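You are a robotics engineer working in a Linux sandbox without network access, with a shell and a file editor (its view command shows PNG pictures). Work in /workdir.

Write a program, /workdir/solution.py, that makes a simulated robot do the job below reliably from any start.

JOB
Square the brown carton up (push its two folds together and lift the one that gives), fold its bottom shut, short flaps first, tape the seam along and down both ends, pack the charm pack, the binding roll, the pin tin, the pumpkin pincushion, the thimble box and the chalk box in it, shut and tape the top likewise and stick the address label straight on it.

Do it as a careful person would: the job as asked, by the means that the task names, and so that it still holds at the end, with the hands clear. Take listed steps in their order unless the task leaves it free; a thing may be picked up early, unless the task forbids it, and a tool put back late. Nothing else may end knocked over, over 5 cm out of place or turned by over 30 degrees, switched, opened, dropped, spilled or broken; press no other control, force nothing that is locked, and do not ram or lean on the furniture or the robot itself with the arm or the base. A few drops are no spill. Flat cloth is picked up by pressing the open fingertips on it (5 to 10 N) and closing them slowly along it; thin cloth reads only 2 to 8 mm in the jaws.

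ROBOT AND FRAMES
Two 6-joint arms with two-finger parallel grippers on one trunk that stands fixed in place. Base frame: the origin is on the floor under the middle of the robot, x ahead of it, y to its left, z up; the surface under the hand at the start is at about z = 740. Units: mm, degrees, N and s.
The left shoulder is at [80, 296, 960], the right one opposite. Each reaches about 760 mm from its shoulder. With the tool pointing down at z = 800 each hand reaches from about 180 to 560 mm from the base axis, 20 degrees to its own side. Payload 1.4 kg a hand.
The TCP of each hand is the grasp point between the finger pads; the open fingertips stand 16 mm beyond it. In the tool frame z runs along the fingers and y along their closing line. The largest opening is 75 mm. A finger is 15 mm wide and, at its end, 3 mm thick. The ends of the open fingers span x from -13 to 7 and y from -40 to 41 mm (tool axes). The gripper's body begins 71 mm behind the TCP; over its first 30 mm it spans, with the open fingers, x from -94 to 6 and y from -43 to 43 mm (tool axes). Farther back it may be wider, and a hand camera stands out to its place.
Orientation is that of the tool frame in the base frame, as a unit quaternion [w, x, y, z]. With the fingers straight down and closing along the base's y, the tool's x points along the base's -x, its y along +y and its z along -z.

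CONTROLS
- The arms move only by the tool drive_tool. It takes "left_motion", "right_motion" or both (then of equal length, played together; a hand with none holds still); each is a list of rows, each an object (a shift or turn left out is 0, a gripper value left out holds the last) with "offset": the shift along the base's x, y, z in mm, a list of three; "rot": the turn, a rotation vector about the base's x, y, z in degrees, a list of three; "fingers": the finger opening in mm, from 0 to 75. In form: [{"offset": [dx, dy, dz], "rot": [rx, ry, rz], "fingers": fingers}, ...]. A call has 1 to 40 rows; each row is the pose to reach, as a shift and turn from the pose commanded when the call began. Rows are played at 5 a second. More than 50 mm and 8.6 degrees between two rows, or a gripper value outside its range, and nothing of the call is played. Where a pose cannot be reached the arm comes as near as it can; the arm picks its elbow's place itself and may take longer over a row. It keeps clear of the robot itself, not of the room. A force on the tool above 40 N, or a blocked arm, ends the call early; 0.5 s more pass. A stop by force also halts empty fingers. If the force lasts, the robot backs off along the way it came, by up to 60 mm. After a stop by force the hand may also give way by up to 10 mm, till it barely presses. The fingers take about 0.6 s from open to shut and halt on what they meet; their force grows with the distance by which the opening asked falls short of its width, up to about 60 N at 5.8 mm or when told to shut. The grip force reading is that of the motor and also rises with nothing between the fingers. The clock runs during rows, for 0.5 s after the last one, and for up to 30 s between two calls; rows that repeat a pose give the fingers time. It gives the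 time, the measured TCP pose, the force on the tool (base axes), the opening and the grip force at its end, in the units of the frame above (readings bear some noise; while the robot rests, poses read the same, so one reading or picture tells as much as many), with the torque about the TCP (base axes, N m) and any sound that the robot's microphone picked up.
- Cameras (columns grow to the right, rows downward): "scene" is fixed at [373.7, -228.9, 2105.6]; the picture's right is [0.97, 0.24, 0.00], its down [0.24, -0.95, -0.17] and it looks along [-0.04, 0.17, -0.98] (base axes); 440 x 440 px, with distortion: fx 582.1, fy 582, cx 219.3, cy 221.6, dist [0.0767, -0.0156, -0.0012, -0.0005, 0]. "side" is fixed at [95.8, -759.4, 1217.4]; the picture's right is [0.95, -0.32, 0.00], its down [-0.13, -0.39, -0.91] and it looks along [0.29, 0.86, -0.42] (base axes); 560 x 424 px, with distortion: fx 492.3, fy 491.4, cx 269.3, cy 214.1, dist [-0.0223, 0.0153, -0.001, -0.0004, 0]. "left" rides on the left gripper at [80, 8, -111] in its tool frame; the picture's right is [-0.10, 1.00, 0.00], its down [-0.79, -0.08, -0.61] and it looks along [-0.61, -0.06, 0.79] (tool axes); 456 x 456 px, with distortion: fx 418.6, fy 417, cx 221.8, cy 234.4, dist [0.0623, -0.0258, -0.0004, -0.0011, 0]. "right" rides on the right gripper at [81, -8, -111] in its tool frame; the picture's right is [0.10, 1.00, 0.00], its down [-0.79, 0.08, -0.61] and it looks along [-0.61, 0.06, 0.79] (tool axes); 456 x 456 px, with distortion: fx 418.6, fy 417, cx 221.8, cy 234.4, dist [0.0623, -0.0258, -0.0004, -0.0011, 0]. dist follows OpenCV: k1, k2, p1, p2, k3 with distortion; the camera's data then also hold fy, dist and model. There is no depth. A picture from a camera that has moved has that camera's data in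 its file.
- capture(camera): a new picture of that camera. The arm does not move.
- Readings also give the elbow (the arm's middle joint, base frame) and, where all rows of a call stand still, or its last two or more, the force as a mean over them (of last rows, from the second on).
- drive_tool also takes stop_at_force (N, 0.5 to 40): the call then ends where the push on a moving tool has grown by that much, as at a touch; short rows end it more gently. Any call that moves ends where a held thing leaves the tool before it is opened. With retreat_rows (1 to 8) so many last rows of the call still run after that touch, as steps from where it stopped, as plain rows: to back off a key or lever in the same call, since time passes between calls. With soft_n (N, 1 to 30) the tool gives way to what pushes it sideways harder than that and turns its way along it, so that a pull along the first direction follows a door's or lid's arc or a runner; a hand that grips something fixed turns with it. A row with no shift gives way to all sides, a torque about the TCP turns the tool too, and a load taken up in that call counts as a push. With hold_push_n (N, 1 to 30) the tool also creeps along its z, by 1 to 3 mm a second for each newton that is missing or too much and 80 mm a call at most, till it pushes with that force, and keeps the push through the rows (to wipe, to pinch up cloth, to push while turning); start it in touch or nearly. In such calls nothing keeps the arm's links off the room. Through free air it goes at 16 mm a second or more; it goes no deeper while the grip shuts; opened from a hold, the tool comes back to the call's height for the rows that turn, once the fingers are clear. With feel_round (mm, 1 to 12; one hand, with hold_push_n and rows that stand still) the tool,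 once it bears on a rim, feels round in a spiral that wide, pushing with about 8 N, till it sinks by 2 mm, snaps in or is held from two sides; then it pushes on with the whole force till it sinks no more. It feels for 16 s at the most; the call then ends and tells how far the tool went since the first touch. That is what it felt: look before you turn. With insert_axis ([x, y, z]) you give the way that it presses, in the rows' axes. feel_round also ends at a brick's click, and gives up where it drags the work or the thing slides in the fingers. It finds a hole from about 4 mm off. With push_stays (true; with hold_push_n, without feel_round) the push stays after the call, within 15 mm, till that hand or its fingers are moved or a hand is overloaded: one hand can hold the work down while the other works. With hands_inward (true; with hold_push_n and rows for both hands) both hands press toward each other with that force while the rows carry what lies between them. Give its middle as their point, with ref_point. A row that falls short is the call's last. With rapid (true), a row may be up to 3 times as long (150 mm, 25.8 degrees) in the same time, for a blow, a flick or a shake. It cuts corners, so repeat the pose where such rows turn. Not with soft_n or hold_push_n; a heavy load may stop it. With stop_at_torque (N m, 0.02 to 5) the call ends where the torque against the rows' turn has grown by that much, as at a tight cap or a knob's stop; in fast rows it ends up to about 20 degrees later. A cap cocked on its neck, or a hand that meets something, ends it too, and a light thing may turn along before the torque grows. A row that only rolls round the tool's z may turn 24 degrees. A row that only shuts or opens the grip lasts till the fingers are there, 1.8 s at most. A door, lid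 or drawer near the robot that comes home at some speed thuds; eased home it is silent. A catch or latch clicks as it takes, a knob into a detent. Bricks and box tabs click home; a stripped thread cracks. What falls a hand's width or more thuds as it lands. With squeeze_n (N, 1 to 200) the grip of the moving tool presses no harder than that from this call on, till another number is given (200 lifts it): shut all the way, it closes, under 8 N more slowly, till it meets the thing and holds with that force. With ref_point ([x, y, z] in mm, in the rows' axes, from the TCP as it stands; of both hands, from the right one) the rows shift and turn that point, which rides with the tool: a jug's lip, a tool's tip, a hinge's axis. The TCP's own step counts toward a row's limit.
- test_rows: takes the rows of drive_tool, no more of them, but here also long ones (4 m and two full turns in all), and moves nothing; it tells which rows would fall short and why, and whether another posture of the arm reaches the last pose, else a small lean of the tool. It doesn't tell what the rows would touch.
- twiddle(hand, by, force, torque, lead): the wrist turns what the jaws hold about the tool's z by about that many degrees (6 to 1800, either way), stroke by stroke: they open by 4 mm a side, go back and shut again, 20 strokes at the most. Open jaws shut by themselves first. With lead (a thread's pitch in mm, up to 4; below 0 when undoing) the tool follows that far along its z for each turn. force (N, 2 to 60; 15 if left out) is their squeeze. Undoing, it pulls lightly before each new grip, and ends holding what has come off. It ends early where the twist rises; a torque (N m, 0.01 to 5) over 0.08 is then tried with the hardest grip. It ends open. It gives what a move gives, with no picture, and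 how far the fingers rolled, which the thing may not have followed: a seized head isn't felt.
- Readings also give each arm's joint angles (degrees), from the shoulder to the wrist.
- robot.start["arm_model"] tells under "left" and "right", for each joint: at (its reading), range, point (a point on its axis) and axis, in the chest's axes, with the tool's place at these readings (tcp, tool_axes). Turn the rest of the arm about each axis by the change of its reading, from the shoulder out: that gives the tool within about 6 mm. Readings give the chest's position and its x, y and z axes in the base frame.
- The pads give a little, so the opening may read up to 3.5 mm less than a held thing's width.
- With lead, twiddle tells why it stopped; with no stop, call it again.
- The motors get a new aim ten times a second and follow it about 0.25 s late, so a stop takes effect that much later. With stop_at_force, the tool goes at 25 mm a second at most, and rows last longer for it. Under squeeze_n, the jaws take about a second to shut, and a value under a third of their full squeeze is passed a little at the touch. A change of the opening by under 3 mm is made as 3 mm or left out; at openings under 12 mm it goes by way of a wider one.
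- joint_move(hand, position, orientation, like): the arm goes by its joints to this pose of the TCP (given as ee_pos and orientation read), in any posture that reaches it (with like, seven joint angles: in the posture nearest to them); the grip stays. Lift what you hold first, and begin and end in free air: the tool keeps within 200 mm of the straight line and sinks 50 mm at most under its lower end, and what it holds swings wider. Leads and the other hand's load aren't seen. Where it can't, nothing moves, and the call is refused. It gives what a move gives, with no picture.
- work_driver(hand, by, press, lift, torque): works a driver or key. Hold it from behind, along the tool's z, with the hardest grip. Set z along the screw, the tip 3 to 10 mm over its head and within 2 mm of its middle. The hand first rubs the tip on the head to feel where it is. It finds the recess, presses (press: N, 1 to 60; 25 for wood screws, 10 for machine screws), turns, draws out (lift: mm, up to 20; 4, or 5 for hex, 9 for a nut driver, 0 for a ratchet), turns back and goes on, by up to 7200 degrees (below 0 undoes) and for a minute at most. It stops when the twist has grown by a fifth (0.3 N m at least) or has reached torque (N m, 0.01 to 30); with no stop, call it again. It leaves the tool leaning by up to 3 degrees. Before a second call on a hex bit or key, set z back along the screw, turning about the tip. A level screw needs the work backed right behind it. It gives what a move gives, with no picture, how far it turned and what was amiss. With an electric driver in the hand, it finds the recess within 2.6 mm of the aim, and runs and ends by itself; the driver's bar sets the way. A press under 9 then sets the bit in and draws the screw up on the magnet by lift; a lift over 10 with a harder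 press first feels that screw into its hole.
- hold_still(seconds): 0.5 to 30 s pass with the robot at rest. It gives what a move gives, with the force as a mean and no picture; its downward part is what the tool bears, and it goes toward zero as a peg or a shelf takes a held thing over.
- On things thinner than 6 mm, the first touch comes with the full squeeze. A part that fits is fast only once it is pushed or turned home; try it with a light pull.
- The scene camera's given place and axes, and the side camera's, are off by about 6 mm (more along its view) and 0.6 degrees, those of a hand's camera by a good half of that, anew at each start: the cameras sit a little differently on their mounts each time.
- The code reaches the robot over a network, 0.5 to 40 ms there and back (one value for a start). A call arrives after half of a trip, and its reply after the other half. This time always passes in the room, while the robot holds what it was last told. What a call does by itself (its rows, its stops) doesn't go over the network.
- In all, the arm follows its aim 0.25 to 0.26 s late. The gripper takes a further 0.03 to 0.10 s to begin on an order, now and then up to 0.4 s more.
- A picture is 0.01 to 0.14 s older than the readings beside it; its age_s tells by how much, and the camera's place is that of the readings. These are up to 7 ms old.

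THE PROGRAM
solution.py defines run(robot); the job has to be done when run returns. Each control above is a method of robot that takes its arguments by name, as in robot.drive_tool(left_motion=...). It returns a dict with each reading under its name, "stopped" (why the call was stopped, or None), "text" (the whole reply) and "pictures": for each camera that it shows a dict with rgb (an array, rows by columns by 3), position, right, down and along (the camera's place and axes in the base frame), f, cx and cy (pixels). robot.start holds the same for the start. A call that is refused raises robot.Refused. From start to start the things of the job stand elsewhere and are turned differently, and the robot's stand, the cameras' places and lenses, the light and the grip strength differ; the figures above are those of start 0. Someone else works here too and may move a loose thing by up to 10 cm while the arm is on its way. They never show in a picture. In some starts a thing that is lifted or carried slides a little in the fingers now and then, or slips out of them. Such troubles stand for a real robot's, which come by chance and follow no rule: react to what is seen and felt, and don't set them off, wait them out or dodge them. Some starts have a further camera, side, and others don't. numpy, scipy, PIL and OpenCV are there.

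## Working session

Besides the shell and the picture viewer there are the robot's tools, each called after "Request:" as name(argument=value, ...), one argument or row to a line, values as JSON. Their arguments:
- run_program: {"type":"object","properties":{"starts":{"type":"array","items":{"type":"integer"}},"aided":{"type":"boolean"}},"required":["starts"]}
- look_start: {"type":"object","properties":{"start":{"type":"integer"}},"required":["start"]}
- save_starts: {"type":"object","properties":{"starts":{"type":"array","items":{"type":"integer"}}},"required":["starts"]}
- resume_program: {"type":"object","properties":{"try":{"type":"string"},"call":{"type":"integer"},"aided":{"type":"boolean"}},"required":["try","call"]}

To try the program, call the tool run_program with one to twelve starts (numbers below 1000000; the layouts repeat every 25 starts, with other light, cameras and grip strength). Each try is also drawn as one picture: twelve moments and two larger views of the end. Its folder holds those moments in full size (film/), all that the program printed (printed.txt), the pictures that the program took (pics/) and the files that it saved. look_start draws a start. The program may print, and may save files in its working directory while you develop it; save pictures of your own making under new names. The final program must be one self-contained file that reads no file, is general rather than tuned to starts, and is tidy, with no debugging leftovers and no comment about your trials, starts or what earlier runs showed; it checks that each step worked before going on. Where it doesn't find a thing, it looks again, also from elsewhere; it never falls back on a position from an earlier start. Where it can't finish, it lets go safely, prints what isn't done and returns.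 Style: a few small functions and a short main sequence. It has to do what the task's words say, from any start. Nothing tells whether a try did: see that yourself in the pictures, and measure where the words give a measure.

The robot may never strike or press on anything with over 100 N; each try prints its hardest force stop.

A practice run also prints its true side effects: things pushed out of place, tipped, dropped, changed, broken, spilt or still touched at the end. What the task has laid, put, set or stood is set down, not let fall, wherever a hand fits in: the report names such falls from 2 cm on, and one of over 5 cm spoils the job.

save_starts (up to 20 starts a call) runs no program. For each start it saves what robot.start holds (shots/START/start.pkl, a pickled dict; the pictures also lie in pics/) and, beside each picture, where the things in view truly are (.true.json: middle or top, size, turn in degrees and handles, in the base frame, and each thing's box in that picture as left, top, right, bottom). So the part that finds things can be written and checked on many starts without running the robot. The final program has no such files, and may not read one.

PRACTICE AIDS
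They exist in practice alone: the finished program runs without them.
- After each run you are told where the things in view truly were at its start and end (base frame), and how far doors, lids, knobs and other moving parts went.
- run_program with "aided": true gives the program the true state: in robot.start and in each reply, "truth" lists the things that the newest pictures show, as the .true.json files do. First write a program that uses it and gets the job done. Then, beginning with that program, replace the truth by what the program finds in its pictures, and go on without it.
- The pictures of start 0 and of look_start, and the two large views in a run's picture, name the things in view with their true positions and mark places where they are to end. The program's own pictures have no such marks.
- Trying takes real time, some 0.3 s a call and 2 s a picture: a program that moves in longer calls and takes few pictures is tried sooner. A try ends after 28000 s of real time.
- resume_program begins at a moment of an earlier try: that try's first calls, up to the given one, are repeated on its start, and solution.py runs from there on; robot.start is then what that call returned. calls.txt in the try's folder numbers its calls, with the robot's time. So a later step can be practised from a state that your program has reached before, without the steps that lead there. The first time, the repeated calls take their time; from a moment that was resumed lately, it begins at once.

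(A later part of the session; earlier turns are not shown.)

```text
truly, at the start (base frame, mm): brown carton middle [488.0, -111.0, 742.0], turned -79.0 degrees; charm pack middle [390.0, 57.0, 752.0], turned -170.0 degrees; brown carton inside top [444.0, -119.0, 813.0], turned -79.0 degrees; binding roll middle [592.0, 200.0, 759.0], turned 78.0 degrees; pin tin middle [421.0, 238.0, 750.0], turned -12.0 degrees; pumpkin pincushion middle [501.0, 230.0, 756.0], turned -84.0 degrees; thimble box middle [585.0, 126.0, 756.0], turned -6.0 degrees; chalk box middle [489.0, 64.0, 750.0], turned 40.0 degrees; address label middle [702.0, 149.0, 815.0], turned -62.0 degrees; brown carton left bottom flap middle [401.0, -96.0, 748.0], turned to 0.0 degrees (shut 90.0, open 0.0); brown carton front bottom flap middle [403.0, -127.0, 742.0], turned to 0.0 degrees (shut 90.0, open 0.0); brown carton left wall middle [482.0, -81.0, 748.0], turned to 2.0 degrees (shut 90.0, open 0.0); brown carton back bottom flap middle [429.0, -264.0, 751.0], turned to 0.0 degrees (shut 90.0, open 0.0); brown carton right bottom flap middle [438.0, -293.0, 744.0], turned to -0.0 degrees (shut 90.0, open 0.0); brown carton back wall middle [514.0, -248.0, 751.0], turned to 178.0 degrees (shut 90.0, open 0.0); brown carton left top flap middle [563.0, -66.0, 748.0], turned to 0.0 degrees (shut 90.0, open 0.0)
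truly, at the end (base frame, mm): brown carton middle [492.0, -141.0, 792.0], turned -52.0 degrees; charm pack middle [394.0, -133.0, 759.0], turned 38.0 degrees; brown carton inside top [435.0, -185.0, 748.0], turned -52.0 degrees; binding roll middle [410.0, -207.0, 762.0], turned 15.0 degrees; pin tin middle [408.0, -206.0, 792.0], turned -35.0 degrees; pumpkin pincushion middle [399.0, -128.0, 788.0], turned -155.0 degrees; thimble box middle [488.0, -228.0, 763.0], turned -50.0 degrees; chalk box middle [484.0, -222.0, 789.0], turned -50.0 degrees; address label middle [380.0, -176.0, 845.0], turned -149.0 degrees; brown carton back wall middle [378.0, -229.0, 792.0], turned to 90.1 degrees (shut 90.0, open 0.0); brown carton back top flap middle [407.0, -207.0, 843.0], turned to 90.3 degrees (shut 90.0, open 0.0); brown carton right top flap middle [476.0, -237.0, 839.0], turned to 89.9 degrees (shut 90.0, open 0.0); swift arm middle [518.0, -593.0, 748.0], turned 0.0 degrees; brown carton right wall middle [498.0, -265.0, 792.0], turned to 89.9 degrees (shut 90.0, open 0.0); red tape gun middle [546.0, -452.0, 769.0], turned -4.0 degrees; brown carton back bottom flap middle [407.0, -207.0, 742.0], turned to 90.0 degrees (shut 90.0, open 0.0)
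truly, parts that move: brown carton left bottom flap turns from 90 (shut) to 0 (open) degrees: 0 at the start, -0.2 to 130.5 on the way, 89.7 at the end; brown carton front bottom flap turns from 90 (shut) to 0 (open) degrees: 0 at the start, -1.4 to 90.4 on the way, 90 at the end; brown carton left wall turns from 90 (shut) to 0 (open) degrees: 2 at the start, 2 to 104 on the way, 89.9 at the end; brown carton back bottom flap turns from 90 (shut) to 0 (open) degrees: 0 at the start, -1.6 to 90.3 on the way, 90 at the end; brown carton right bottom flap turns from 90 (shut) to 0 (open) degrees: -0 at the start, -0 to 131.1 on the way, 89.7 at the end; brown carton back wall turns from 90 (shut) to 0 (open) degrees: 178 at the start, 45 to 178 on the way, 90.1 at the end; brown carton left top flap turns from 90 (shut) to 0 (open) degrees: 0 at the start, -0.6 to 123.6 on the way, 89.9 at the end; brown carton right wall turns from 90 (shut) to 0 (open) degrees: 2 at the start, 2 to 135 on the way, 89.9 at the end
Trouble: the right hand cannot get to [300. 114. 810.]
Trouble: the label does not lie straight on the carton
Trouble: there is no room to take the label
Trouble: there is no room to take the label
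Trouble: there is no room to take the label
Trouble: the label is not to be seen
Not done: stick the label on

start 234: the program ran to its end; ended at 1933 s after 843 calls; force stops 0; side effects: none; picture: runs/111_start234/film.png
truly, at the start (base frame, mm): brown carton middle [380.0, -207.0, 742.0], turned -98.0 degrees; charm pack middle [395.0, 33.0, 752.0], turned 169.0 degrees; brown carton inside top [336.0, -200.0, 813.0], turned -98.0 degrees; binding roll middle [445.0, 117.0, 759.0], turned 85.0 degrees; pin tin middle [273.0, 80.0, 750.0], turned -178.0 degrees; pumpkin pincushion middle [523.0, -29.0, 756.0], turned 19.0 degrees; thimble box middle [392.0, -44.0, 756.0], turned 149.0 degrees; chalk box middle [279.0, 8.0, 750.0], turned 157.0 degrees; address label middle [596.0, 68.0, 815.0], turned -89.0 degrees; brown carton back bottom flap middle [274.0, -332.0, 751.0], turned to 0.0 degrees (shut 90.0, open 0.0); brown carton front bottom flap middle [295.0, -194.0, 742.0], turned to 0.0 degrees (shut 90.0, open 0.0); brown carton left bottom flap middle [303.0, -165.0, 748.0], turned to 0.0 degrees (shut 90.0, open 0.0); brown carton back wall middle [359.0, -345.0, 751.0], turned to 178.0 degrees (shut 90.0, open 0.0); brown carton right bottom flap middle [273.0, -363.0, 744.0], turned to -0.0 degrees (shut 90.0, open 0.0); brown carton left wall middle [385.0, -177.0, 748.0], turned to 2.0 degrees (shut 90.0, open 0.0); brown carton right wall middle [355.0, -375.0, 744.0], turned to 2.0 degrees (shut 90.0, open 0.0)
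truly, at the end (base frame, mm): 
truly, parts that move: brown carton back bottom flap turns from 90 (shut) to 0 (open) degrees: 0 at the start, -0.3 to 90.3 on the way, 90 at the end; brown carton front bottom flap turns from 90 (shut) to 0 (open) degrees: 0 at the start, -1.5 to 90.4 on the way, 90 at the end; brown carton left bottom flap turns from 90 (shut) to 0 (open) degrees: 0 at the start, -0.1 to 133.8 on the way, 89.7 at the end; brown carton back wall turns from 90 (shut) to 0 (open) degrees: 178 at the start, 45 to 178 on the way, 90.4 at the end; brown carton right bottom flap turns from 90 (shut) to 0 (open) degrees: -0 at the start, -0 to 136.4 on the way, 89.7 at the end; brown carton left wall turns from 90 (shut) to 0 (open) degrees: 2 at the start, 2 to 103.3 on the way, 89.6 at the end; brown carton right wall turns from 90 (shut) to 0 (open) degrees: 2 at the start, 2 to 135 on the way, 89.6 at the end; brown carton right top flap turns from 90 (shut) to 0 (open) degrees: -0 at the start, -0.2 to 125.5 on the way, 89.9 at the end
The job is done.

start 235: the program ran to its end; ended at 1834 s after 819 calls; force stops 0; side effects: none; picture: runs/111_start235/film.png
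truly, at the start (base frame, mm): brown carton middle [431.0, -158.0, 742.0], turned -81.0 degrees; charm pack middle [310.0, 17.0, 752.0], turned -87.0 degrees; brown carton inside top [387.0, -164.0, 813.0], turned -81.0 degrees; binding roll middle [315.0, 166.0, 759.0], turned -21.0 degrees; pin tin middle [403.0, 29.0, 750.0], turned -150.0 degrees; pumpkin pincushion middle [408.0, 123.0, 756.0], turned -26.0 degrees; thimble box middle [603.0, -94.0, 756.0], turned 127.0 degrees; chalk box middle [529.0, 124.0, 750.0], turned 34.0 degrees; address label middle [622.0, 100.0, 815.0], turned -86.0 degrees; brown carton left bottom flap middle [345.0, -140.0, 748.0], turned to 0.0 degrees (shut 90.0, open 0.0); brown carton front bottom flap middle [345.0, -171.0, 742.0], turned to 0.0 degrees (shut 90.0, open 0.0); brown carton left wall middle [426.0, -128.0, 748.0], turned to 2.0 degrees (shut 90.0, open 0.0); brown carton back bottom flap middle [366.0, -309.0, 751.0], turned to 0.0 degrees (shut 90.0, open 0.0); brown carton right bottom flap middle [375.0, -338.0, 744.0], turned to -0.0 degrees (shut 90.0, open 0.0); brown carton back wall middle [452.0, -296.0, 751.0], turned to 178.0 degrees (shut 90.0, open 0.0); brown carton left top flap middle [508.0, -116.0, 748.0], turned to 0.0 degrees (shut 90.0, open 0.0)
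truly, at the end (base frame, mm): brown carton middle [496.0, -140.0, 792.0], turned -53.0 degrees; charm pack middle [397.0, -129.0, 759.0], turned -144.0 degrees; brown carton inside top [438.0, -183.0, 748.0], turned -53.0 degrees; binding roll middle [409.0, -204.0, 762.0], turned -169.0 degrees; pin tin middle [411.0, -202.0, 792.0], turned 106.0 degrees; pumpkin pincushion middle [398.0, -123.0, 788.0], turned -40.0 degrees; thimble box middle [489.0, -229.0, 763.0], turned -143.0 degrees; chalk box middle [482.0, -223.0, 789.0], turned -53.0 degrees; address label middle [378.0, -171.0, 845.0], turned -145.0 degrees; red tape gun middle [462.0, -489.0, 769.0], turned 12.0 degrees; swift arm middle [418.0, -643.0, 748.0], turned 0.0 degrees; brown carton back wall middle [381.0, -226.0, 792.0], turned to 90.3 degrees (shut 90.0, open 0.0); brown carton back top flap middle [409.0, -205.0, 843.0], turned to 90.3 degrees (shut 90.0, open 0.0); brown carton right top flap middle [477.0, -237.0, 839.0], turned to 89.9 degrees (shut 90.0, open 0.0); swift arm middle [418.0, -705.0, 748.0], turned 0.0 degrees; brown carton right wall middle [499.0, -265.0, 792.0], turned to 89.7 degrees (shut 90.0, open 0.0)
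truly, parts that move: brown carton left bottom flap turns from 90 (shut) to 0 (open) degrees: 0 at the start, -0.9 to 128 on the way, 89.7 at the end; brown carton front bottom flap turns from 90 (shut) to 0 (open) degrees: 0 at the start, -1.7 to 90.3 on the way, 90 at the end; brown carton left wall turns from 90 (shut) to 0 (open) degrees: 2 at the start, 2 to 102.2 on the way, 89.7 at the end; brown carton back bottom flap turns from 90 (shut) to 0 (open) degrees: 0 at the start, -3.7 to 90.3 on the way, 90 at the end; brown carton right bottom flap turns from 90 (shut) to 0 (open) degrees: -0 at the start, -0 to 133.5 on the way, 89.7 at the end; brown carton back wall turns from 90 (shut) to 0 (open) degrees: 178 at the start, 45 to 178 on the way, 90.3 at the end; brown carton left top flap turns from 90 (shut) to 0 (open) degrees: 0 at the start, -1.3 to 126.1 on the way, 89.9 at the end; brown carton right wall turns from 90 (shut) to 0 (open) degrees: 2 at the start, 2 to 135 on the way, 89.7 at the end
The job is done.

start 236: the program ran to its end; ended at 2117 s after 929 calls; force stops 0; side effects: none; picture: runs/111_start236/film.png
truly, at the start (base frame, mm): brown carton middle [317.0, -151.0, 742.0], turned -82.0 degrees; charm pack middle [253.0, 42.0, 752.0], turned 138.0 degrees; brown carton inside top [272.0, -157.0, 813.0], turned -82.0 degrees; binding roll middle [282.0, 132.0, 759.0], turned 158.0 degrees; pin tin middle [416.0, 95.0, 750.0], turned 91.0 degrees; pumpkin pincushion middle [429.0, 7.0, 756.0], turned 177.0 degrees; thimble box middle [516.0, -101.0, 756.0], turned -92.0 degrees; chalk box middle [419.0, 184.0, 750.0], turned 121.0 degrees; address label middle [509.0, 161.0, 815.0], turned -104.0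 degrees; brown carton left wall middle [312.0, -121.0, 748.0], turned to 2.0 degrees (shut 90.0, open 0.0); brown carton left bottom flap middle [231.0, -133.0, 748.0], turned to 0.0 degrees (shut 90.0, open 0.0); brown carton front bottom flap middle [231.0, -163.0, 742.0], turned to 0.0 degrees (shut 90.0, open 0.0); brown carton left top flap middle [394.0, -109.0, 748.0], turned to 0.0 degrees (shut 90.0, open 0.0); brown carton front top flap middle [402.0, -138.0, 742.0], turned to 0.0 degrees (shut 90.0, open 0.0); brown carton back wall middle [337.0, -289.0, 751.0], turned to 178.0 degrees (shut 90.0, open 0.0); brown carton back bottom flap middle [251.0, -302.0, 751.0], turned to 0.0 degrees (shut 90.0, open 0.0)
truly, at the end (base frame, mm): brown carton middle [505.0, -155.0, 792.0], turned -56.0 degrees; charm pack middle [409.0, -145.0, 759.0], turned 35.0 degrees; brown carton inside top [446.0, -195.0, 748.0], turned -56.0 degrees; binding roll middle [416.0, -221.0, 762.0], turned -125.0 degrees; pin tin middle [420.0, -213.0, 792.0], turned 46.0 degrees; pumpkin pincushion middle [417.0, -142.0, 788.0], turned 61.0 degrees; thimble box middle [495.0, -240.0, 763.0], turned -144.0 degrees; chalk box middle [489.0, -232.0, 789.0], turned 127.0 degrees; address label middle [395.0, -187.0, 845.0], turned -146.0 degrees; red tape gun middle [380.0, -483.0, 769.0], turned -2.0 degrees; swift arm middle [368.0, -643.0, 748.0], turned 0.0 degrees; brown carton back wall middle [387.0, -237.0, 792.0], turned to 90.6 degrees (shut 90.0, open 0.0); brown carton back top flap middle [416.0, -217.0, 843.0], turned to 90.2 degrees (shut 90.0, open 0.0); swift arm middle [368.0, -705.0, 748.0], turned 0.0 degrees; brown carton right top flap middle [483.0, -251.0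, 839.0], turned to 89.9 degrees (shut 90.0, open 0.0); brown carton right wall middle [503.0, -280.0, 792.0], turned to 89.4 degrees (shut 90.0, open 0.0)
truly, parts that move: brown carton left wall turns from 90 (shut) to 0 (open) degrees: 2 at the start, 2 to 102.3 on the way, 89.4 at the end; brown carton left bottom flap turns from 90 (shut) to 0 (open) degrees: 0 at the start, -0.7 to 129.8 on the way, 89.7 at the end; brown carton front bottom flap turns from 90 (shut) to 0 (open) degrees: 0 at the start, -1.4 to 90.4 on the way, 90 at the end; brown carton left top flap turns from 90 (shut) to 0 (open) degrees: 0 at the start, -1 to 121.5 on the way, 89.9 at the end; brown carton front top flap turns from 90 (shut) to 0 (open) degrees: 0 at the start, 0 to 90.2 on the way, 90.2 at the end; brown carton back wall turns from 90 (shut) to 0 (open) degrees: 178 at the start, 45 to 178 on the way, 90.6 at the end; brown carton back bottom flap turns from 90 (shut) to 0 (open) degrees: 0 at the start, -0.2 to 90.3 on the way, 90 at the end; brown carton right bottom flap turns from 90 (shut) to 0 (open) degrees: -0 at the start, -0 to 129.7 on the way, 89.7 at the end
The job is done.

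start 237: the program ran to its end; ended at 1899 s after 832 calls; force stops 0; side effects: none; picture: runs/111_start237/film.png
truly, at the start (base frame, mm): brown carton middle [398.0, -175.0, 742.0], turned -90.0 degrees; charm pack middle [399.0, 91.0, 752.0], turned 10.0 degrees; brown carton inside top [353.0, -175.0, 813.0], turned -90.0 degrees; binding roll middle [494.0, 10.0, 759.0], turned -89.0 degrees; pin tin middle [244.0, 88.0, 750.0], turned 7.0 degrees; pumpkin pincushion middle [575.0, -48.0, 756.0], turned -1.0 degrees; thimble box middle [325.0, 159.0, 756.0], turned -60.0 degrees; chalk box middle [497.0, 112.0, 750.0], turned -170.0 degrees; address label middle [581.0, 55.0, 815.0], turned -90.0 degrees; brown carton back bottom flap middle [312.0, -315.0, 751.0], turned to 0.0 degrees (shut 90.0, open 0.0); brown carton front bottom flap middle [312.0, -175.0, 742.0], turned to 0.0 degrees (shut 90.0, open 0.0); brown carton left bottom flap middle [316.0, -145.0, 748.0], turned to 0.0 degrees (shut 90.0, open 0.0); brown carton back wall middle [398.0, -315.0, 751.0], turned to 178.0 degrees (shut 90.0, open 0.0); brown carton left wall middle [398.0, -145.0, 748.0], turned to 2.0 degrees (shut 90.0, open 0.0); brown carton right bottom flap middle [315.0, -345.0, 744.0], turned to -0.0 degrees (shut 90.0, open 0.0); brown carton right wall middle [398.0, -345.0, 744.0], turned to 2.0 degrees (shut 90.0, open 0.0)
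truly, at the end (base frame, mm): brown carton middle [503.0, -156.0, 792.0], turned -53.0 degrees; charm pack middle [403.0, -143.0, 759.0], turned -53.0 degrees; brown carton inside top [445.0, -198.0, 748.0], turned -53.0 degrees; binding roll middle [415.0, -223.0, 762.0], turned -13.0 degrees; pin tin middle [419.0, -219.0, 792.0], turned -37.0 degrees; pumpkin pincushion middle [408.0, -140.0, 788.0], turned -156.0 degrees; thimble box middle [505.0, -256.0, 763.0], turned 128.0 degrees; chalk box middle [480.0, -223.0, 773.0], turned 128.0 degrees; address label middle [395.0, -189.0, 845.0], turned -143.0 degrees; red tape gun middle [432.0, -515.0, 769.0], turned 10.0 degrees; brown carton back wall middle [387.0, -241.0, 792.0], turned to 90.1 degrees (shut 90.0, open 0.0); brown carton back top flap middle [416.0, -220.0, 843.0], turned to 90.3 degrees (shut 90.0, open 0.0); swift arm middle [418.0, -693.0, 748.0], turned 0.0 degrees; brown carton right top flap middle [484.0, -252.0, 839.0], turned to 89.9 degrees (shut 90.0, open 0.0); brown carton right wall middle [506.0, -280.0, 792.0], turned to 89.9 degrees (shut 90.0, open 0.0); brown carton back bottom flap middle [416.0, -220.0, 742.0], turned to 90.0 degrees (shut 90.0, open 0.0)
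truly, parts that move: brown carton back bottom flap turns from 90 (shut) to 0 (open) degrees: 0 at the start, -0.4 to 90.3 on the way, 90 at the end; brown carton front bottom flap turns from 90 (shut) to 0 (open) degrees: 0 at the start, -1.4 to 90.4 on the way, 90 at the end; brown carton left bottom flap turns from 90 (shut) to 0 (open) degrees: 0 at the start, 0 to 129 on the way, 89.7 at the end; brown carton back wall turns from 90 (shut) to 0 (open) degrees: 178 at the start, 45 to 178 on the way, 90.1 at the end; brown carton left wall turns from 90 (shut) to 0 (open) degrees: 2 at the start, 2 to 101 on the way, 89.9 at the end; brown carton right bottom flap turns from 90 (shut) to 0 (open) degrees: -0 at the start, -0 to 126.2 on the way, 89.7 at the end; brown carton right wall turns from 90 (shut) to 0 (open) degrees: 2 at the start, 2 to 135 on the way, 89.9 at the end; brown carton back top flap turns from 90 (shut) to 0 (open) degrees: 0 at the start, -0.7 to 90.4 on the way, 90.3 at the end
The job is done.

start 238: the program ran to its end; ended at 1951 s after 898 calls; force stops 0; side effects: none; picture: runs/111_start238/film.png
truly, at the start (base frame, mm): brown carton middle [373.0, -27.0, 742.0], turned -72.0 degrees; charm pack middle [331.0, 185.0, 752.0], turned -80.0 degrees; brown carton inside top [331.0, -41.0, 813.0], turned -72.0 degrees; binding roll middle [342.0, 300.0, 759.0], turned -116.0 degrees; pin tin middle [418.0, 162.0, 750.0], turned 145.0 degrees; pumpkin pincushion middle [673.0, 317.0, 756.0], turned -80.0 degrees; thimble box middle [528.0, 108.0, 756.0], turned -7.0 degrees; chalk box middle [534.0, 273.0, 750.0], turned -150.0 degrees; address label middle [631.0, 205.0, 815.0], turned -90.0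 degrees; brown carton front bottom flap middle [291.0, -53.0, 742.0], turned to 0.0 degrees (shut 90.0, open 0.0); brown carton left bottom flap middle [286.0, -24.0, 748.0], turned to 0.0 degrees (shut 90.0, open 0.0); brown carton back bottom flap middle [334.0, -187.0, 751.0], turned to 0.0 degrees (shut 90.0, open 0.0); brown carton left wall middle [364.0, 2.0, 748.0], turned to 2.0 degrees (shut 90.0, open 0.0); brown carton back wall middle [416.0, -160.0, 751.0], turned to 178.0 degrees (shut 90.0, open 0.0); brown carton left top flap middle [442.0, 27.0, 748.0], turned to 0.0 degrees (shut 90.0, open 0.0); brown carton front top flap middle [455.0, 0.0, 742.0], turned to 0.0 degrees (shut 90.0, open 0.0)
truly, at the end (base frame, mm): brown carton middle [502.0, -139.0, 792.0], turned -51.0 degrees; charm pack middle [406.0, -131.0, 759.0], turned 129.0 degrees; brown carton inside top [446.0, -184.0, 748.0], turned -51.0 degrees; binding roll middle [420.0, -208.0, 762.0], turned -177.0 degrees; pin tin middle [420.0, -205.0, 792.0], turned 102.0 degrees; pumpkin pincushion middle [414.0, -133.0, 788.0], turned 168.0 degrees; thimble box middle [502.0, -230.0, 763.0], turned 38.0 degrees; chalk box middle [500.0, -225.0, 789.0], turned -52.0 degrees; address label middle [393.0, -177.0, 845.0], turned -143.0 degrees; swift arm middle [468.0, -543.0, 748.0], turned 0.0 degrees; brown carton back wall middle [390.0, -229.0, 792.0], turned to 90.2 degrees (shut 90.0, open 0.0); red tape gun middle [470.0, -379.0, 769.0], turned 19.0 degrees; brown carton back top flap middle [418.0, -207.0, 843.0], turned to 90.3 degrees (shut 90.0, open 0.0); swift arm middle [468.0, -605.0, 748.0], turned 0.0 degrees; brown carton right top flap middle [487.0, -236.0, 839.0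], turned to 89.9 degrees (shut 90.0, open 0.0); upper swift foot middle [468.0, -670.0, 750.0], turned 0.0 degrees
truly, parts that move: brown carton front bottom flap turns from 90 (shut) to 0 (open) degrees: 0 at the start, -0.2 to 90.3 on the way, 90 at the end; brown carton left bottom flap turns from 90 (shut) to 0 (open) degrees: 0 at the start, -0.6 to 134.2 on the way, 89.7 at the end; brown carton back bottom flap turns from 90 (shut) to 0 (open) degrees: 0 at the start, -0.2 to 90.3 on the way, 90 at the end; brown carton left wall turns from 90 (shut) to 0 (open) degrees: 2 at the start, 2 to 103.7 on the way, 89.8 at the end; brown carton back wall turns from 90 (shut) to 0 (open) degrees: 178 at the start, 45 to 178 on the way, 90.2 at the end; brown carton left top flap turns from 90 (shut) to 0 (open) degrees: 0 at the start, -0.7 to 121.7 on the way, 89.9 at the end; brown carton front top flap turns from 90 (shut) to 0 (open) degrees: 0 at the start, -1.8 to 90.3 on the way, 90.2 at the end; brown carton back top flap turns from 90 (shut) to 0 (open) degrees: 0 at the start, -0.7 to 90.3 on the way, 90.3 at the end
The job is done.

start 239: the program ran to its end; ended at 1941 s after 890 calls; force stops 0; side effects: none; picture: runs/111_start239/film.png
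truly, at the start (base frame, mm): brown carton middle [330.0, -141.0, 742.0], turned -72.0 degrees; charm pack middle [303.0, 19.0, 752.0], turned -86.0 degrees; brown carton inside top [288.0, -154.0, 813.0], turned -72.0 degrees; binding roll middle [305.0, 120.0, 759.0], turned 17.0 degrees; pin tin middle [422.0, 15.0, 750.0], turned 6.0 degrees; pumpkin pincushion middle [430.0, 195.0, 756.0], turned 174.0 degrees; thimble box middle [551.0, 173.0, 756.0], turned -132.0 degrees; chalk box middle [397.0, 101.0, 750.0], turned -145.0 degrees; address label middle [502.0, 63.0, 815.0], turned -84.0 degrees; brown carton left wall middle [321.0, -112.0, 748.0], turned to 2.0 degrees (shut 90.0, open 0.0); brown carton left top flap middle [399.0, -87.0, 748.0], turned to 0.0 degrees (shut 90.0, open 0.0); brown carton front top flap middle [412.0, -114.0, 742.0], turned to 0.0 degrees (shut 90.0, open 0.0); brown carton back wall middle [372.0, -274.0, 751.0], turned to 178.0 degrees (shut 90.0, open 0.0); brown carton left bottom flap middle [242.0, -137.0, 748.0], turned to 0.0 degrees (shut 90.0, open 0.0); brown carton back top flap middle [455.0, -248.0, 751.0], turned to 0.0 degrees (shut 90.0, open 0.0); brown carton front bottom flap middle [248.0, -167.0, 742.0], turned to 0.0 degrees (shut 90.0, open 0.0)
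truly, at the end (base frame, mm): brown carton middle [495.0, -148.0, 792.0], turned -52.0 degrees; charm pack middle [396.0, -140.0, 759.0], turned 130.0 degrees; brown carton inside top [438.0, -192.0, 748.0], turned -52.0 degrees; binding roll middle [414.0, -217.0, 762.0], turned -105.0 degrees; pin tin middle [409.0, -219.0, 792.0], turned 103.0 degrees; pumpkin pincushion middle [398.0, -131.0, 788.0], turned 162.0 degrees; chalk box middle [492.0, -235.0, 789.0], turned 128.0 degrees; address label middle [386.0, -183.0, 845.0], turned -143.0 degrees; red tape gun middle [433.0, -470.0, 769.0], turned 12.0 degrees; brown carton back wall middle [382.0, -237.0, 792.0], turned to 90.2 degrees (shut 90.0, open 0.0); swift arm middle [418.0, -643.0, 748.0], turned 0.0 degrees; brown carton back top flap middle [410.0, -215.0, 843.0], turned to 90.3 degrees (shut 90.0, open 0.0); brown carton right top flap middle [479.0, -244.0, 839.0], turned to 89.9 degrees (shut 90.0, open 0.0); swift arm middle [418.0, -705.0, 748.0], turned 0.0 degrees; brown carton right wall middle [501.0, -272.0, 792.0], turned to 89.8 degrees (shut 90.0, open 0.0); brown carton back bottom flap middle [410.0, -215.0, 742.0], turned to 90.0 degrees (shut 90.0, open 0.0)
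truly, parts that move: brown carton left wall turns from 90 (shut) to 0 (open) degrees: 2 at the start, 2 to 104.3 on the way, 89.8 at the end; brown carton left top flap turns from 90 (shut) to 0 (open) degrees: 0 at the start, 0 to 125.7 on the way, 89.9 at the end; brown carton front top flap turns from 90 (shut) to 0 (open) degrees: 0 at the start, -0.8 to 90.3 on the way, 90.2 at the end; brown carton back wall turns from 90 (shut) to 0 (open) degrees: 178 at the start, 45 to 178 on the way, 90.2 at the end; brown carton left bottom flap turns from 90 (shut) to 0 (open) degrees: 0 at the start, -0.1 to 130.6 on the way, 89.7 at the end; brown carton back top flap turns from 90 (shut) to 0 (open) degrees: 0 at the start, -0.9 to 90.4 on the way, 90.3 at the end; brown carton front bottom flap turns from 90 (shut) to 0 (open) degrees: 0 at the start, -1.4 to 90.4 on the way, 90 at the end; brown carton right bottom flap turns from 90 (shut) to 0 (open) degrees: -0 at the start, -0.1 to 136.6 on the way, 89.7 at the end
Trouble: a move ended early: stopped in row 8 (right hand): the held thing left the tool; the commanded pose is now the measured one
The job is done.

start 244: the program ran to its end; ended at 2246 s after 1025 calls; force stops 0; side effects: none; picture: runs/111_start244/film.png
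truly, at the start (base frame, mm): brown carton middle [357.0, -50.0, 742.0], turned -94.0 degrees; charm pack middle [248.0, 114.0, 752.0], turned 161.0 degrees; brown carton inside top [312.0, -47.0, 813.0], turned -94.0 degrees; binding roll middle [259.0, 202.0, 759.0], turned 93.0 degrees; pin tin middle [339.0, 117.0, 750.0], turned -2.0 degrees; pumpkin pincushion middle [305.0, 291.0, 756.0], turned 30.0 degrees; thimble box middle [420.0, 145.0, 756.0], turned -44.0 degrees; chalk box middle [404.0, 274.0, 750.0], turned -149.0 degrees; address label middle [560.0, 246.0, 815.0], turned -97.0 degrees; brown carton left wall middle [359.0, -20.0, 748.0], turned to 2.0 degrees (shut 90.0, open 0.0); brown carton left bottom flap middle [276.0, -15.0, 748.0], turned to 0.0 degrees (shut 90.0, open 0.0); brown carton front bottom flap middle [271.0, -45.0, 742.0], turned to 0.0 degrees (shut 90.0, open 0.0); brown carton back wall middle [348.0, -190.0, 751.0], turned to 178.0 degrees (shut 90.0, open 0.0); brown carton back bottom flap middle [262.0, -184.0, 751.0], turned to 0.0 degrees (shut 90.0, open 0.0); brown carton left top flap middle [441.0, -25.0, 748.0], turned to 0.0 degrees (shut 90.0, open 0.0); brown carton front top flap middle [443.0, -55.0, 742.0], turned to 0.0 degrees (shut 90.0, open 0.0)
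truly, at the end (base frame, mm): brown carton middle [497.0, -150.0, 792.0], turned -60.0 degrees; charm pack middle [402.0, -129.0, 759.0], turned 30.0 degrees; brown carton inside top [435.0, -186.0, 748.0], turned -60.0 degrees; binding roll middle [407.0, -207.0, 762.0], turned 44.0 degrees; pin tin middle [408.0, -205.0, 792.0], turned 10.0 degrees; pumpkin pincushion middle [410.0, -130.0, 788.0], turned -111.0 degrees; thimble box middle [482.0, -237.0, 763.0], turned -59.0 degrees; chalk box middle [480.0, -233.0, 789.0], turned 121.0 degrees; address label middle [384.0, -171.0, 845.0], turned -152.0 degrees; brown carton left top flap middle [402.0, -129.0, 839.0], turned to 89.9 degrees (shut 90.0, open 0.0); brown carton left wall middle [384.0, -98.0, 792.0], turned to 89.5 degrees (shut 90.0, open 0.0); brown carton back top flap middle [404.0, -205.0, 843.0], turned to 90.2 degrees (shut 90.0, open 0.0); brown carton back wall middle [373.0, -222.0, 792.0], turned to 90.5 degrees (shut 90.0, open 0.0); brown carton front top flap middle [466.0, -168.0, 843.0], turned to 90.1 degrees (shut 90.0, open 0.0); brown carton right top flap middle [468.0, -244.0, 839.0], turned to 89.9 degrees (shut 90.0, open 0.0); brown carton left bottom flap middle [402.0, -129.0, 745.0], turned to 89.7 degrees (shut 90.0, open 0.0)
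truly, parts that move: brown carton left wall turns from 90 (shut) to 0 (open) degrees: 2 at the start, 2 to 103.4 on the way, 89.5 at the end; brown carton left bottom flap turns from 90 (shut) to 0 (open) degrees: 0 at the start, -0.2 to 134.8 on the way, 89.7 at the end; brown carton front bottom flap turns from 90 (shut) to 0 (open) degrees: 0 at the start, -1.5 to 90.4 on the way, 90 at the end; brown carton back wall turns from 90 (shut) to 0 (open) degrees: 178 at the start, 45 to 178 on the way, 90.5 at the end; brown carton back bottom flap turns from 90 (shut) to 0 (open) degrees: 0 at the start, -0.2 to 90.2 on the way, 90 at the end; brown carton left top flap turns from 90 (shut) to 0 (open) degrees: 0 at the start, -0.3 to 121.6 on the way, 89.9 at the end; brown carton front top flap turns from 90 (shut) to 0 (open) degrees: 0 at the start, -0.7 to 90.2 on the way, 90.1 at the end; brown carton right bottom flap turns from 90 (shut) to 0 (open) degrees: -0 at the start, -0 to 136.8 on the way, 89.7 at the end
Trouble: the right hand cannot get to [ 288. -393.  840.]
Trouble: the right hand cannot get to [ 288. -393.  840.]
Trouble: the right hand cannot get to [ 288. -393.  840.]
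Trouble: the right hand cannot get to [ 288. -393.  840.]
Trouble: the right hand cannot get to [ 288. -393.  840.]
Not done: put the tape gun back

start 250: the program ran to its end; ended at 1989 s after 917 calls; force stops 0; side effects: none; picture: runs/111_start250/film.png
truly, at the start (base frame, mm): brown carton middle [348.0, -25.0, 742.0], turned -90.0 degrees; charm pack middle [253.0, 155.0, 752.0], turned -90.0 degrees; brown carton inside top [303.0, -25.0, 813.0], turned -90.0 degrees; binding roll middle [266.0, 282.0, 759.0], turned 173.0 degrees; pin tin middle [343.0, 155.0, 750.0], turned -90.0 degrees; pumpkin pincushion middle [458.0, 222.0, 756.0], turned -61.0 degrees; thimble box middle [541.0, 300.0, 756.0], turned -100.0 degrees; chalk box middle [433.0, 312.0, 750.0], turned -172.0 degrees; address label middle [531.0, 205.0, 815.0], turned -90.0 degrees; brown carton left bottom flap middle [266.0, 5.0, 748.0], turned to 0.0 degrees (shut 90.0, open 0.0); brown carton front bottom flap middle [262.0, -25.0, 742.0], turned to 0.0 degrees (shut 90.0, open 0.0); brown carton left wall middle [348.0, 5.0, 748.0], turned to 2.0 degrees (shut 90.0, open 0.0); brown carton back bottom flap middle [262.0, -165.0, 751.0], turned to 0.0 degrees (shut 90.0, open 0.0); brown carton left top flap middle [430.0, 5.0, 748.0], turned to 0.0 degrees (shut 90.0, open 0.0); brown carton back wall middle [348.0, -165.0, 751.0], turned to 178.0 degrees (shut 90.0, open 0.0); brown carton front top flap middle [434.0, -25.0, 742.0], turned to 0.0 degrees (shut 90.0, open 0.0)
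truly, at the end (base frame, mm): brown carton middle [499.0, -147.0, 792.0], turned -53.0 degrees; charm pack middle [403.0, -139.0, 759.0], turned 127.0 degrees; brown carton inside top [442.0, -190.0, 748.0], turned -53.0 degrees; binding roll middle [415.0, -214.0, 762.0], turned 113.0 degrees; pin tin middle [410.0, -218.0, 792.0], turned -13.0 degrees; pumpkin pincushion middle [409.0, -138.0, 788.0], turned 12.0 degrees; thimble box middle [496.0, -238.0, 763.0], turned 37.0 degrees; chalk box middle [492.0, -236.0, 789.0], turned -52.0 degrees; address label middle [391.0, -183.0, 845.0], turned -144.0 degrees; swift arm middle [368.0, -543.0, 748.0], turned 0.0 degrees; red tape gun middle [364.0, -380.0, 769.0], turned 10.0 degrees; swift arm middle [368.0, -605.0, 748.0], turned 0.0 degrees; upper swift foot middle [368.0, -670.0, 750.0], turned 0.0 degrees; brown carton back wall middle [385.0, -235.0, 792.0], turned to 90.4 degrees (shut 90.0, open 0.0); brown carton back top flap middle [413.0, -213.0, 843.0], turned to 90.3 degrees (shut 90.0, open 0.0); brown carton right top flap middle [482.0, -243.0, 839.0], turned to 89.9 degrees (shut 90.0, open 0.0)
truly, parts that move: brown carton left bottom flap turns from 90 (shut) to 0 (open) degrees: 0 at the start, -0.3 to 127.2 on the way, 89.7 at the end; brown carton front bottom flap turns from 90 (shut) to 0 (open) degrees: 0 at the start, -1.3 to 90.4 on the way, 90 at the end; brown carton left wall turns from 90 (shut) to 0 (open) degrees: 2 at the start, 2 to 103.2 on the way, 89.6 at the end; brown carton back bottom flap turns from 90 (shut) to 0 (open) degrees: 0 at the start, -1.2 to 90.3 on the way, 90 at the end; brown carton left top flap turns from 90 (shut) to 0 (open) degrees: 0 at the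 start, -0.2 to 121.6 on the way, 89.9 at the end; brown carton back wall turns from 90 (shut) to 0 (open) degrees: 178 at the start, 45 to 178 on the way, 90.4 at the end; brown carton front top flap turns from 90 (shut) to 0 (open) degrees: 0 at the start, -0.6 to 90.3 on the way, 90.2 at the end; brown carton right bottom flap turns from 90 (shut) to 0 (open) degrees: -0 at the start, -0 to 136.8 on the way, 89.7 at the end
The job is done.
```

```bash
cd /workdir; python3 - <<'E'
import glob,json,cv2,numpy as np,os
r='runs/111_start233/'
J=sorted(glob.glob(r+'pics/*.json'),key=lambda f:int(os.path.basename(f).split('_')[0]))
J=[j for j in J if 'true' not in j]
print([os.path.basename(j)[:-5] for j in J[-75:]])
E
tail -n 150 runs/111_start233/calls.txt | cut -c1-60 | awk '{printf "%s %s %s|", $1,$2,$3}' | cut -c1-2500
```

```text
['850_right', '851_scene', '855_scene', '857_right', '865_left', '866_scene', '925_left', '928_right', '929_scene', '932_left', '935_right', '936_scene', '939_left', '940_scene', '949_right', '950_scene', '986_left', '989_right', '990_scene', '993_right', '994_scene', '1006_left', '1009_right', '1010_scene', '1013_left', '1016_right', '1017_scene', '1020_left', '1021_scene', '1024_left', '1028_right', '1029_scene', '1037_left', '1040_right', '1041_scene', '1044_left', '1047_right', '1048_scene', '1051_right', '1052_scene', '1064_left', '1067_right', '1068_scene', '1071_left', '1074_right', '1075_scene', '1078_right', '1079_scene', '1091_left', '1094_right', '1095_scene', '1098_left', '1101_right', '1102_scene', '1105_right', '1106_scene', '1109_right', '1110_scene', '1113_left', '1117_right', '1118_scene', '1122_left', '1125_right', '1126_scene', '1129_right', '1130_scene', '1142_left', '1145_right', '1146_scene', '1149_right', '1150_scene',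 '1154_scene', '1156_right', '1169_right', '1170_scene']
977 2119.2 s|978 2120.2 s|979 2120.3 s|980 2124.4 s|981 2127.5 s|982 2128.6 s|983 2128.6 s|984 2128.6 s|985 2130.6 s|986 2131.7 s|987 2133.0 s|988 2135.2 s|989 2140.2 s|990 2144.3 s|991 2145.3 s|992 2145.3 s|993 2150.1 s|994 2151.1 s|995 2151.1 s|996 2151.2 s|997 2154.2 s|998 2155.2 s|999 2155.3 s|1000 2156.6 s|1001 2157.6 s|1002 2157.6 s|1003 2157.7 s|1004 2162.6 s|1005 2163.7 s|1006 2163.7 s|1007 2163.8 s|1008 2165.4 s|1009 2166.5 s|1010 2167.9 s|1011 2170.0 s|1012 2174.8 s|1013 2175.9 s|1014 2177.3 s|1015 2179.4 s|1016 2182.6 s|1017 2186.6 s|1018 2187.7 s|1019 2187.7 s|1020 2192.4 s|1021 2193.4 s|1022 2193.4 s|1023 2193.5 s|1024 2196.9 s|1025 2197.9 s|1026 2197.9 s|1027 2199.2 s|1028 2200.2 s|1029 2200.3 s|1030 2200.3 s|1031 2205.2 s|1032 2206.2 s|1033 2206.3 s|1034 2206.3 s|1035 2207.9 s|1036 2209.1 s|1037 2210.4 s|1038 2212.5 s|1039 2217.3 s|1040 2218.4 s|1041 2219.8 s|1042 2221.9 s|1043 2225.1 s|1044 2229.1 s|1045 2230.2 s|1046 2230.2 s|1047 2234.9 s|1048 2235.9 s|1049 2235.9 s|1050 2236.0 s|1051 2239.4 s|1052 2240.4 s|1053 2240.5 s|1054 2241.7 s|1055 2242.7 s|1056 2242.8 s|1057 2242.8 s|1058 2247.6 s|1059 2248.6 s|1060 2248.7 s|1061 2248.7 s|1062 2250.9 s|1063 2252.0 s|1064 2252.0 s|1065 2252.1 s|1066 2255.5 s|1067 2256.5 s|1068 2256.5 s|1069 2259.6 s|1070 2265.2 s|1071 2266.2 s|1072 2266.2 s|1073 2266.3 s|1074 2272.7 s|1075 2277.1 s|1076 2278.1 s|1077 2278.1 s|1078 2281.0 s|1079 2282.0 s|1080 2282.0 s|1081 2282.1 s|1082 2285.2 s|1083 2286.2 s|1084 2286.2 s|1085 2286.3 s|1086 2288.4 s|1087 2289.5 s|1088 2290.8 s|1089 2293.0 s|1090 2297.2 s|1091 2298.3 s|1092 2299.6 s|1093 2301.8 s|1094 2303.9 s|1095 2308.0 s|1096 2309.0 s|1097 2309.0 s|1098 2313.7 s|1099 2314.7 s|1100 2314.7 s|1101 2314.8 s|1102 2317.8 s|1103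 2318.8 s|1104 2318.8 s|1105 2318.9 s|1106 2323.4 s|1107 2325.0 s|1108 2327.9 s|1109 2328.0 s|1110 2329.0 s|1111 2329.0 s|1112 2330.8 s|1113 2332.5 s|1114 2333.8 s|1115 2336.0 s|1116 2338.1 s|1117 2340.5 s|1118 2342.6 s|1119 2343.7 s|1120 2345.3 s|1121 2346.8 s|1122 2348.6 s|1123 2349.6 s|1124 2349.6 s|1125 2349.7 s|1126 2352.4 s|
```

View /workdir/runs/111_start244/film.png

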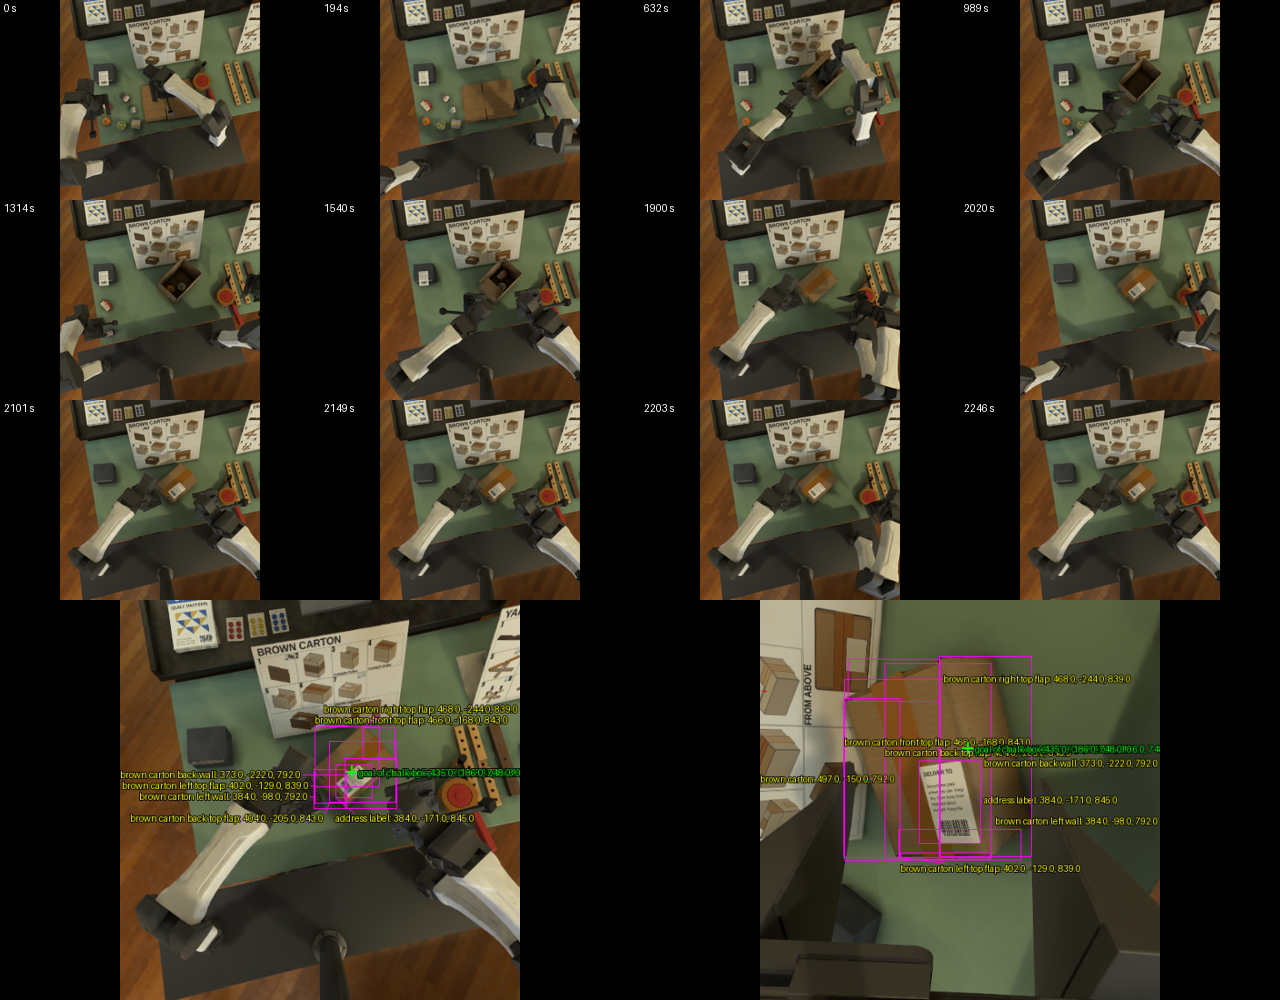

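```bash
cd /workdir; ./mk; python3 -u dry.py "
gun=g.frames['gun']; g.spot=work_spot(g); print(s,gun.p,heading(gun.R[:,0]),g.spot.p,heading(g.spot.R[:,0]))
for p,y in (((435,-186),30),((435,-186),37),(g.spot.p[:2],heading(g.spot.R[:,0]))):
    c=Carton(upright((*p,844),y),flaps=(90,)*4,foot=90); print(apart(bulk('gun',gun),c.blocks()),apart(bulk('gun',gun),g.things['boards']),apart(bulk('gun',gun+70*Z),g.things['boards']))
" 19 | cut -c1-200; python3 - <<'E'
import glob,json,cv2,numpy as np,os
r='runs/111_start233/pics/'
n=['925_left','928_right','932_left','935_right','939_left','949_right','986_left','989_right','993_right']
ims=[cv2.imread(r+a+'.png') for a in n]
for a,i in zip(n,ims): cv2.putText(i,a,(5,22),0,.7,(255,255,255),2)
ims=[np.uint8(255*(i/255)**.7) for i in ims]
cv2.imwrite('v/a.png',np.vstack([np.hstack(ims[i:i+3]) for i in (0,3,6)]))
E
```

```text
19 [ 374.4 -351.4  740. ] 7.038034269820427 [ 448. -148.  740.] 36.89490148683742
-22.91227376287282 61.97814944009495 95.67222206511057
-15.720504250036921 61.97814944009495 95.67222206511057
22.238052511563637 61.97814944009495 95.67222206511057
low: 
max s/calls/pics/cpu [3 1 0 0]
```

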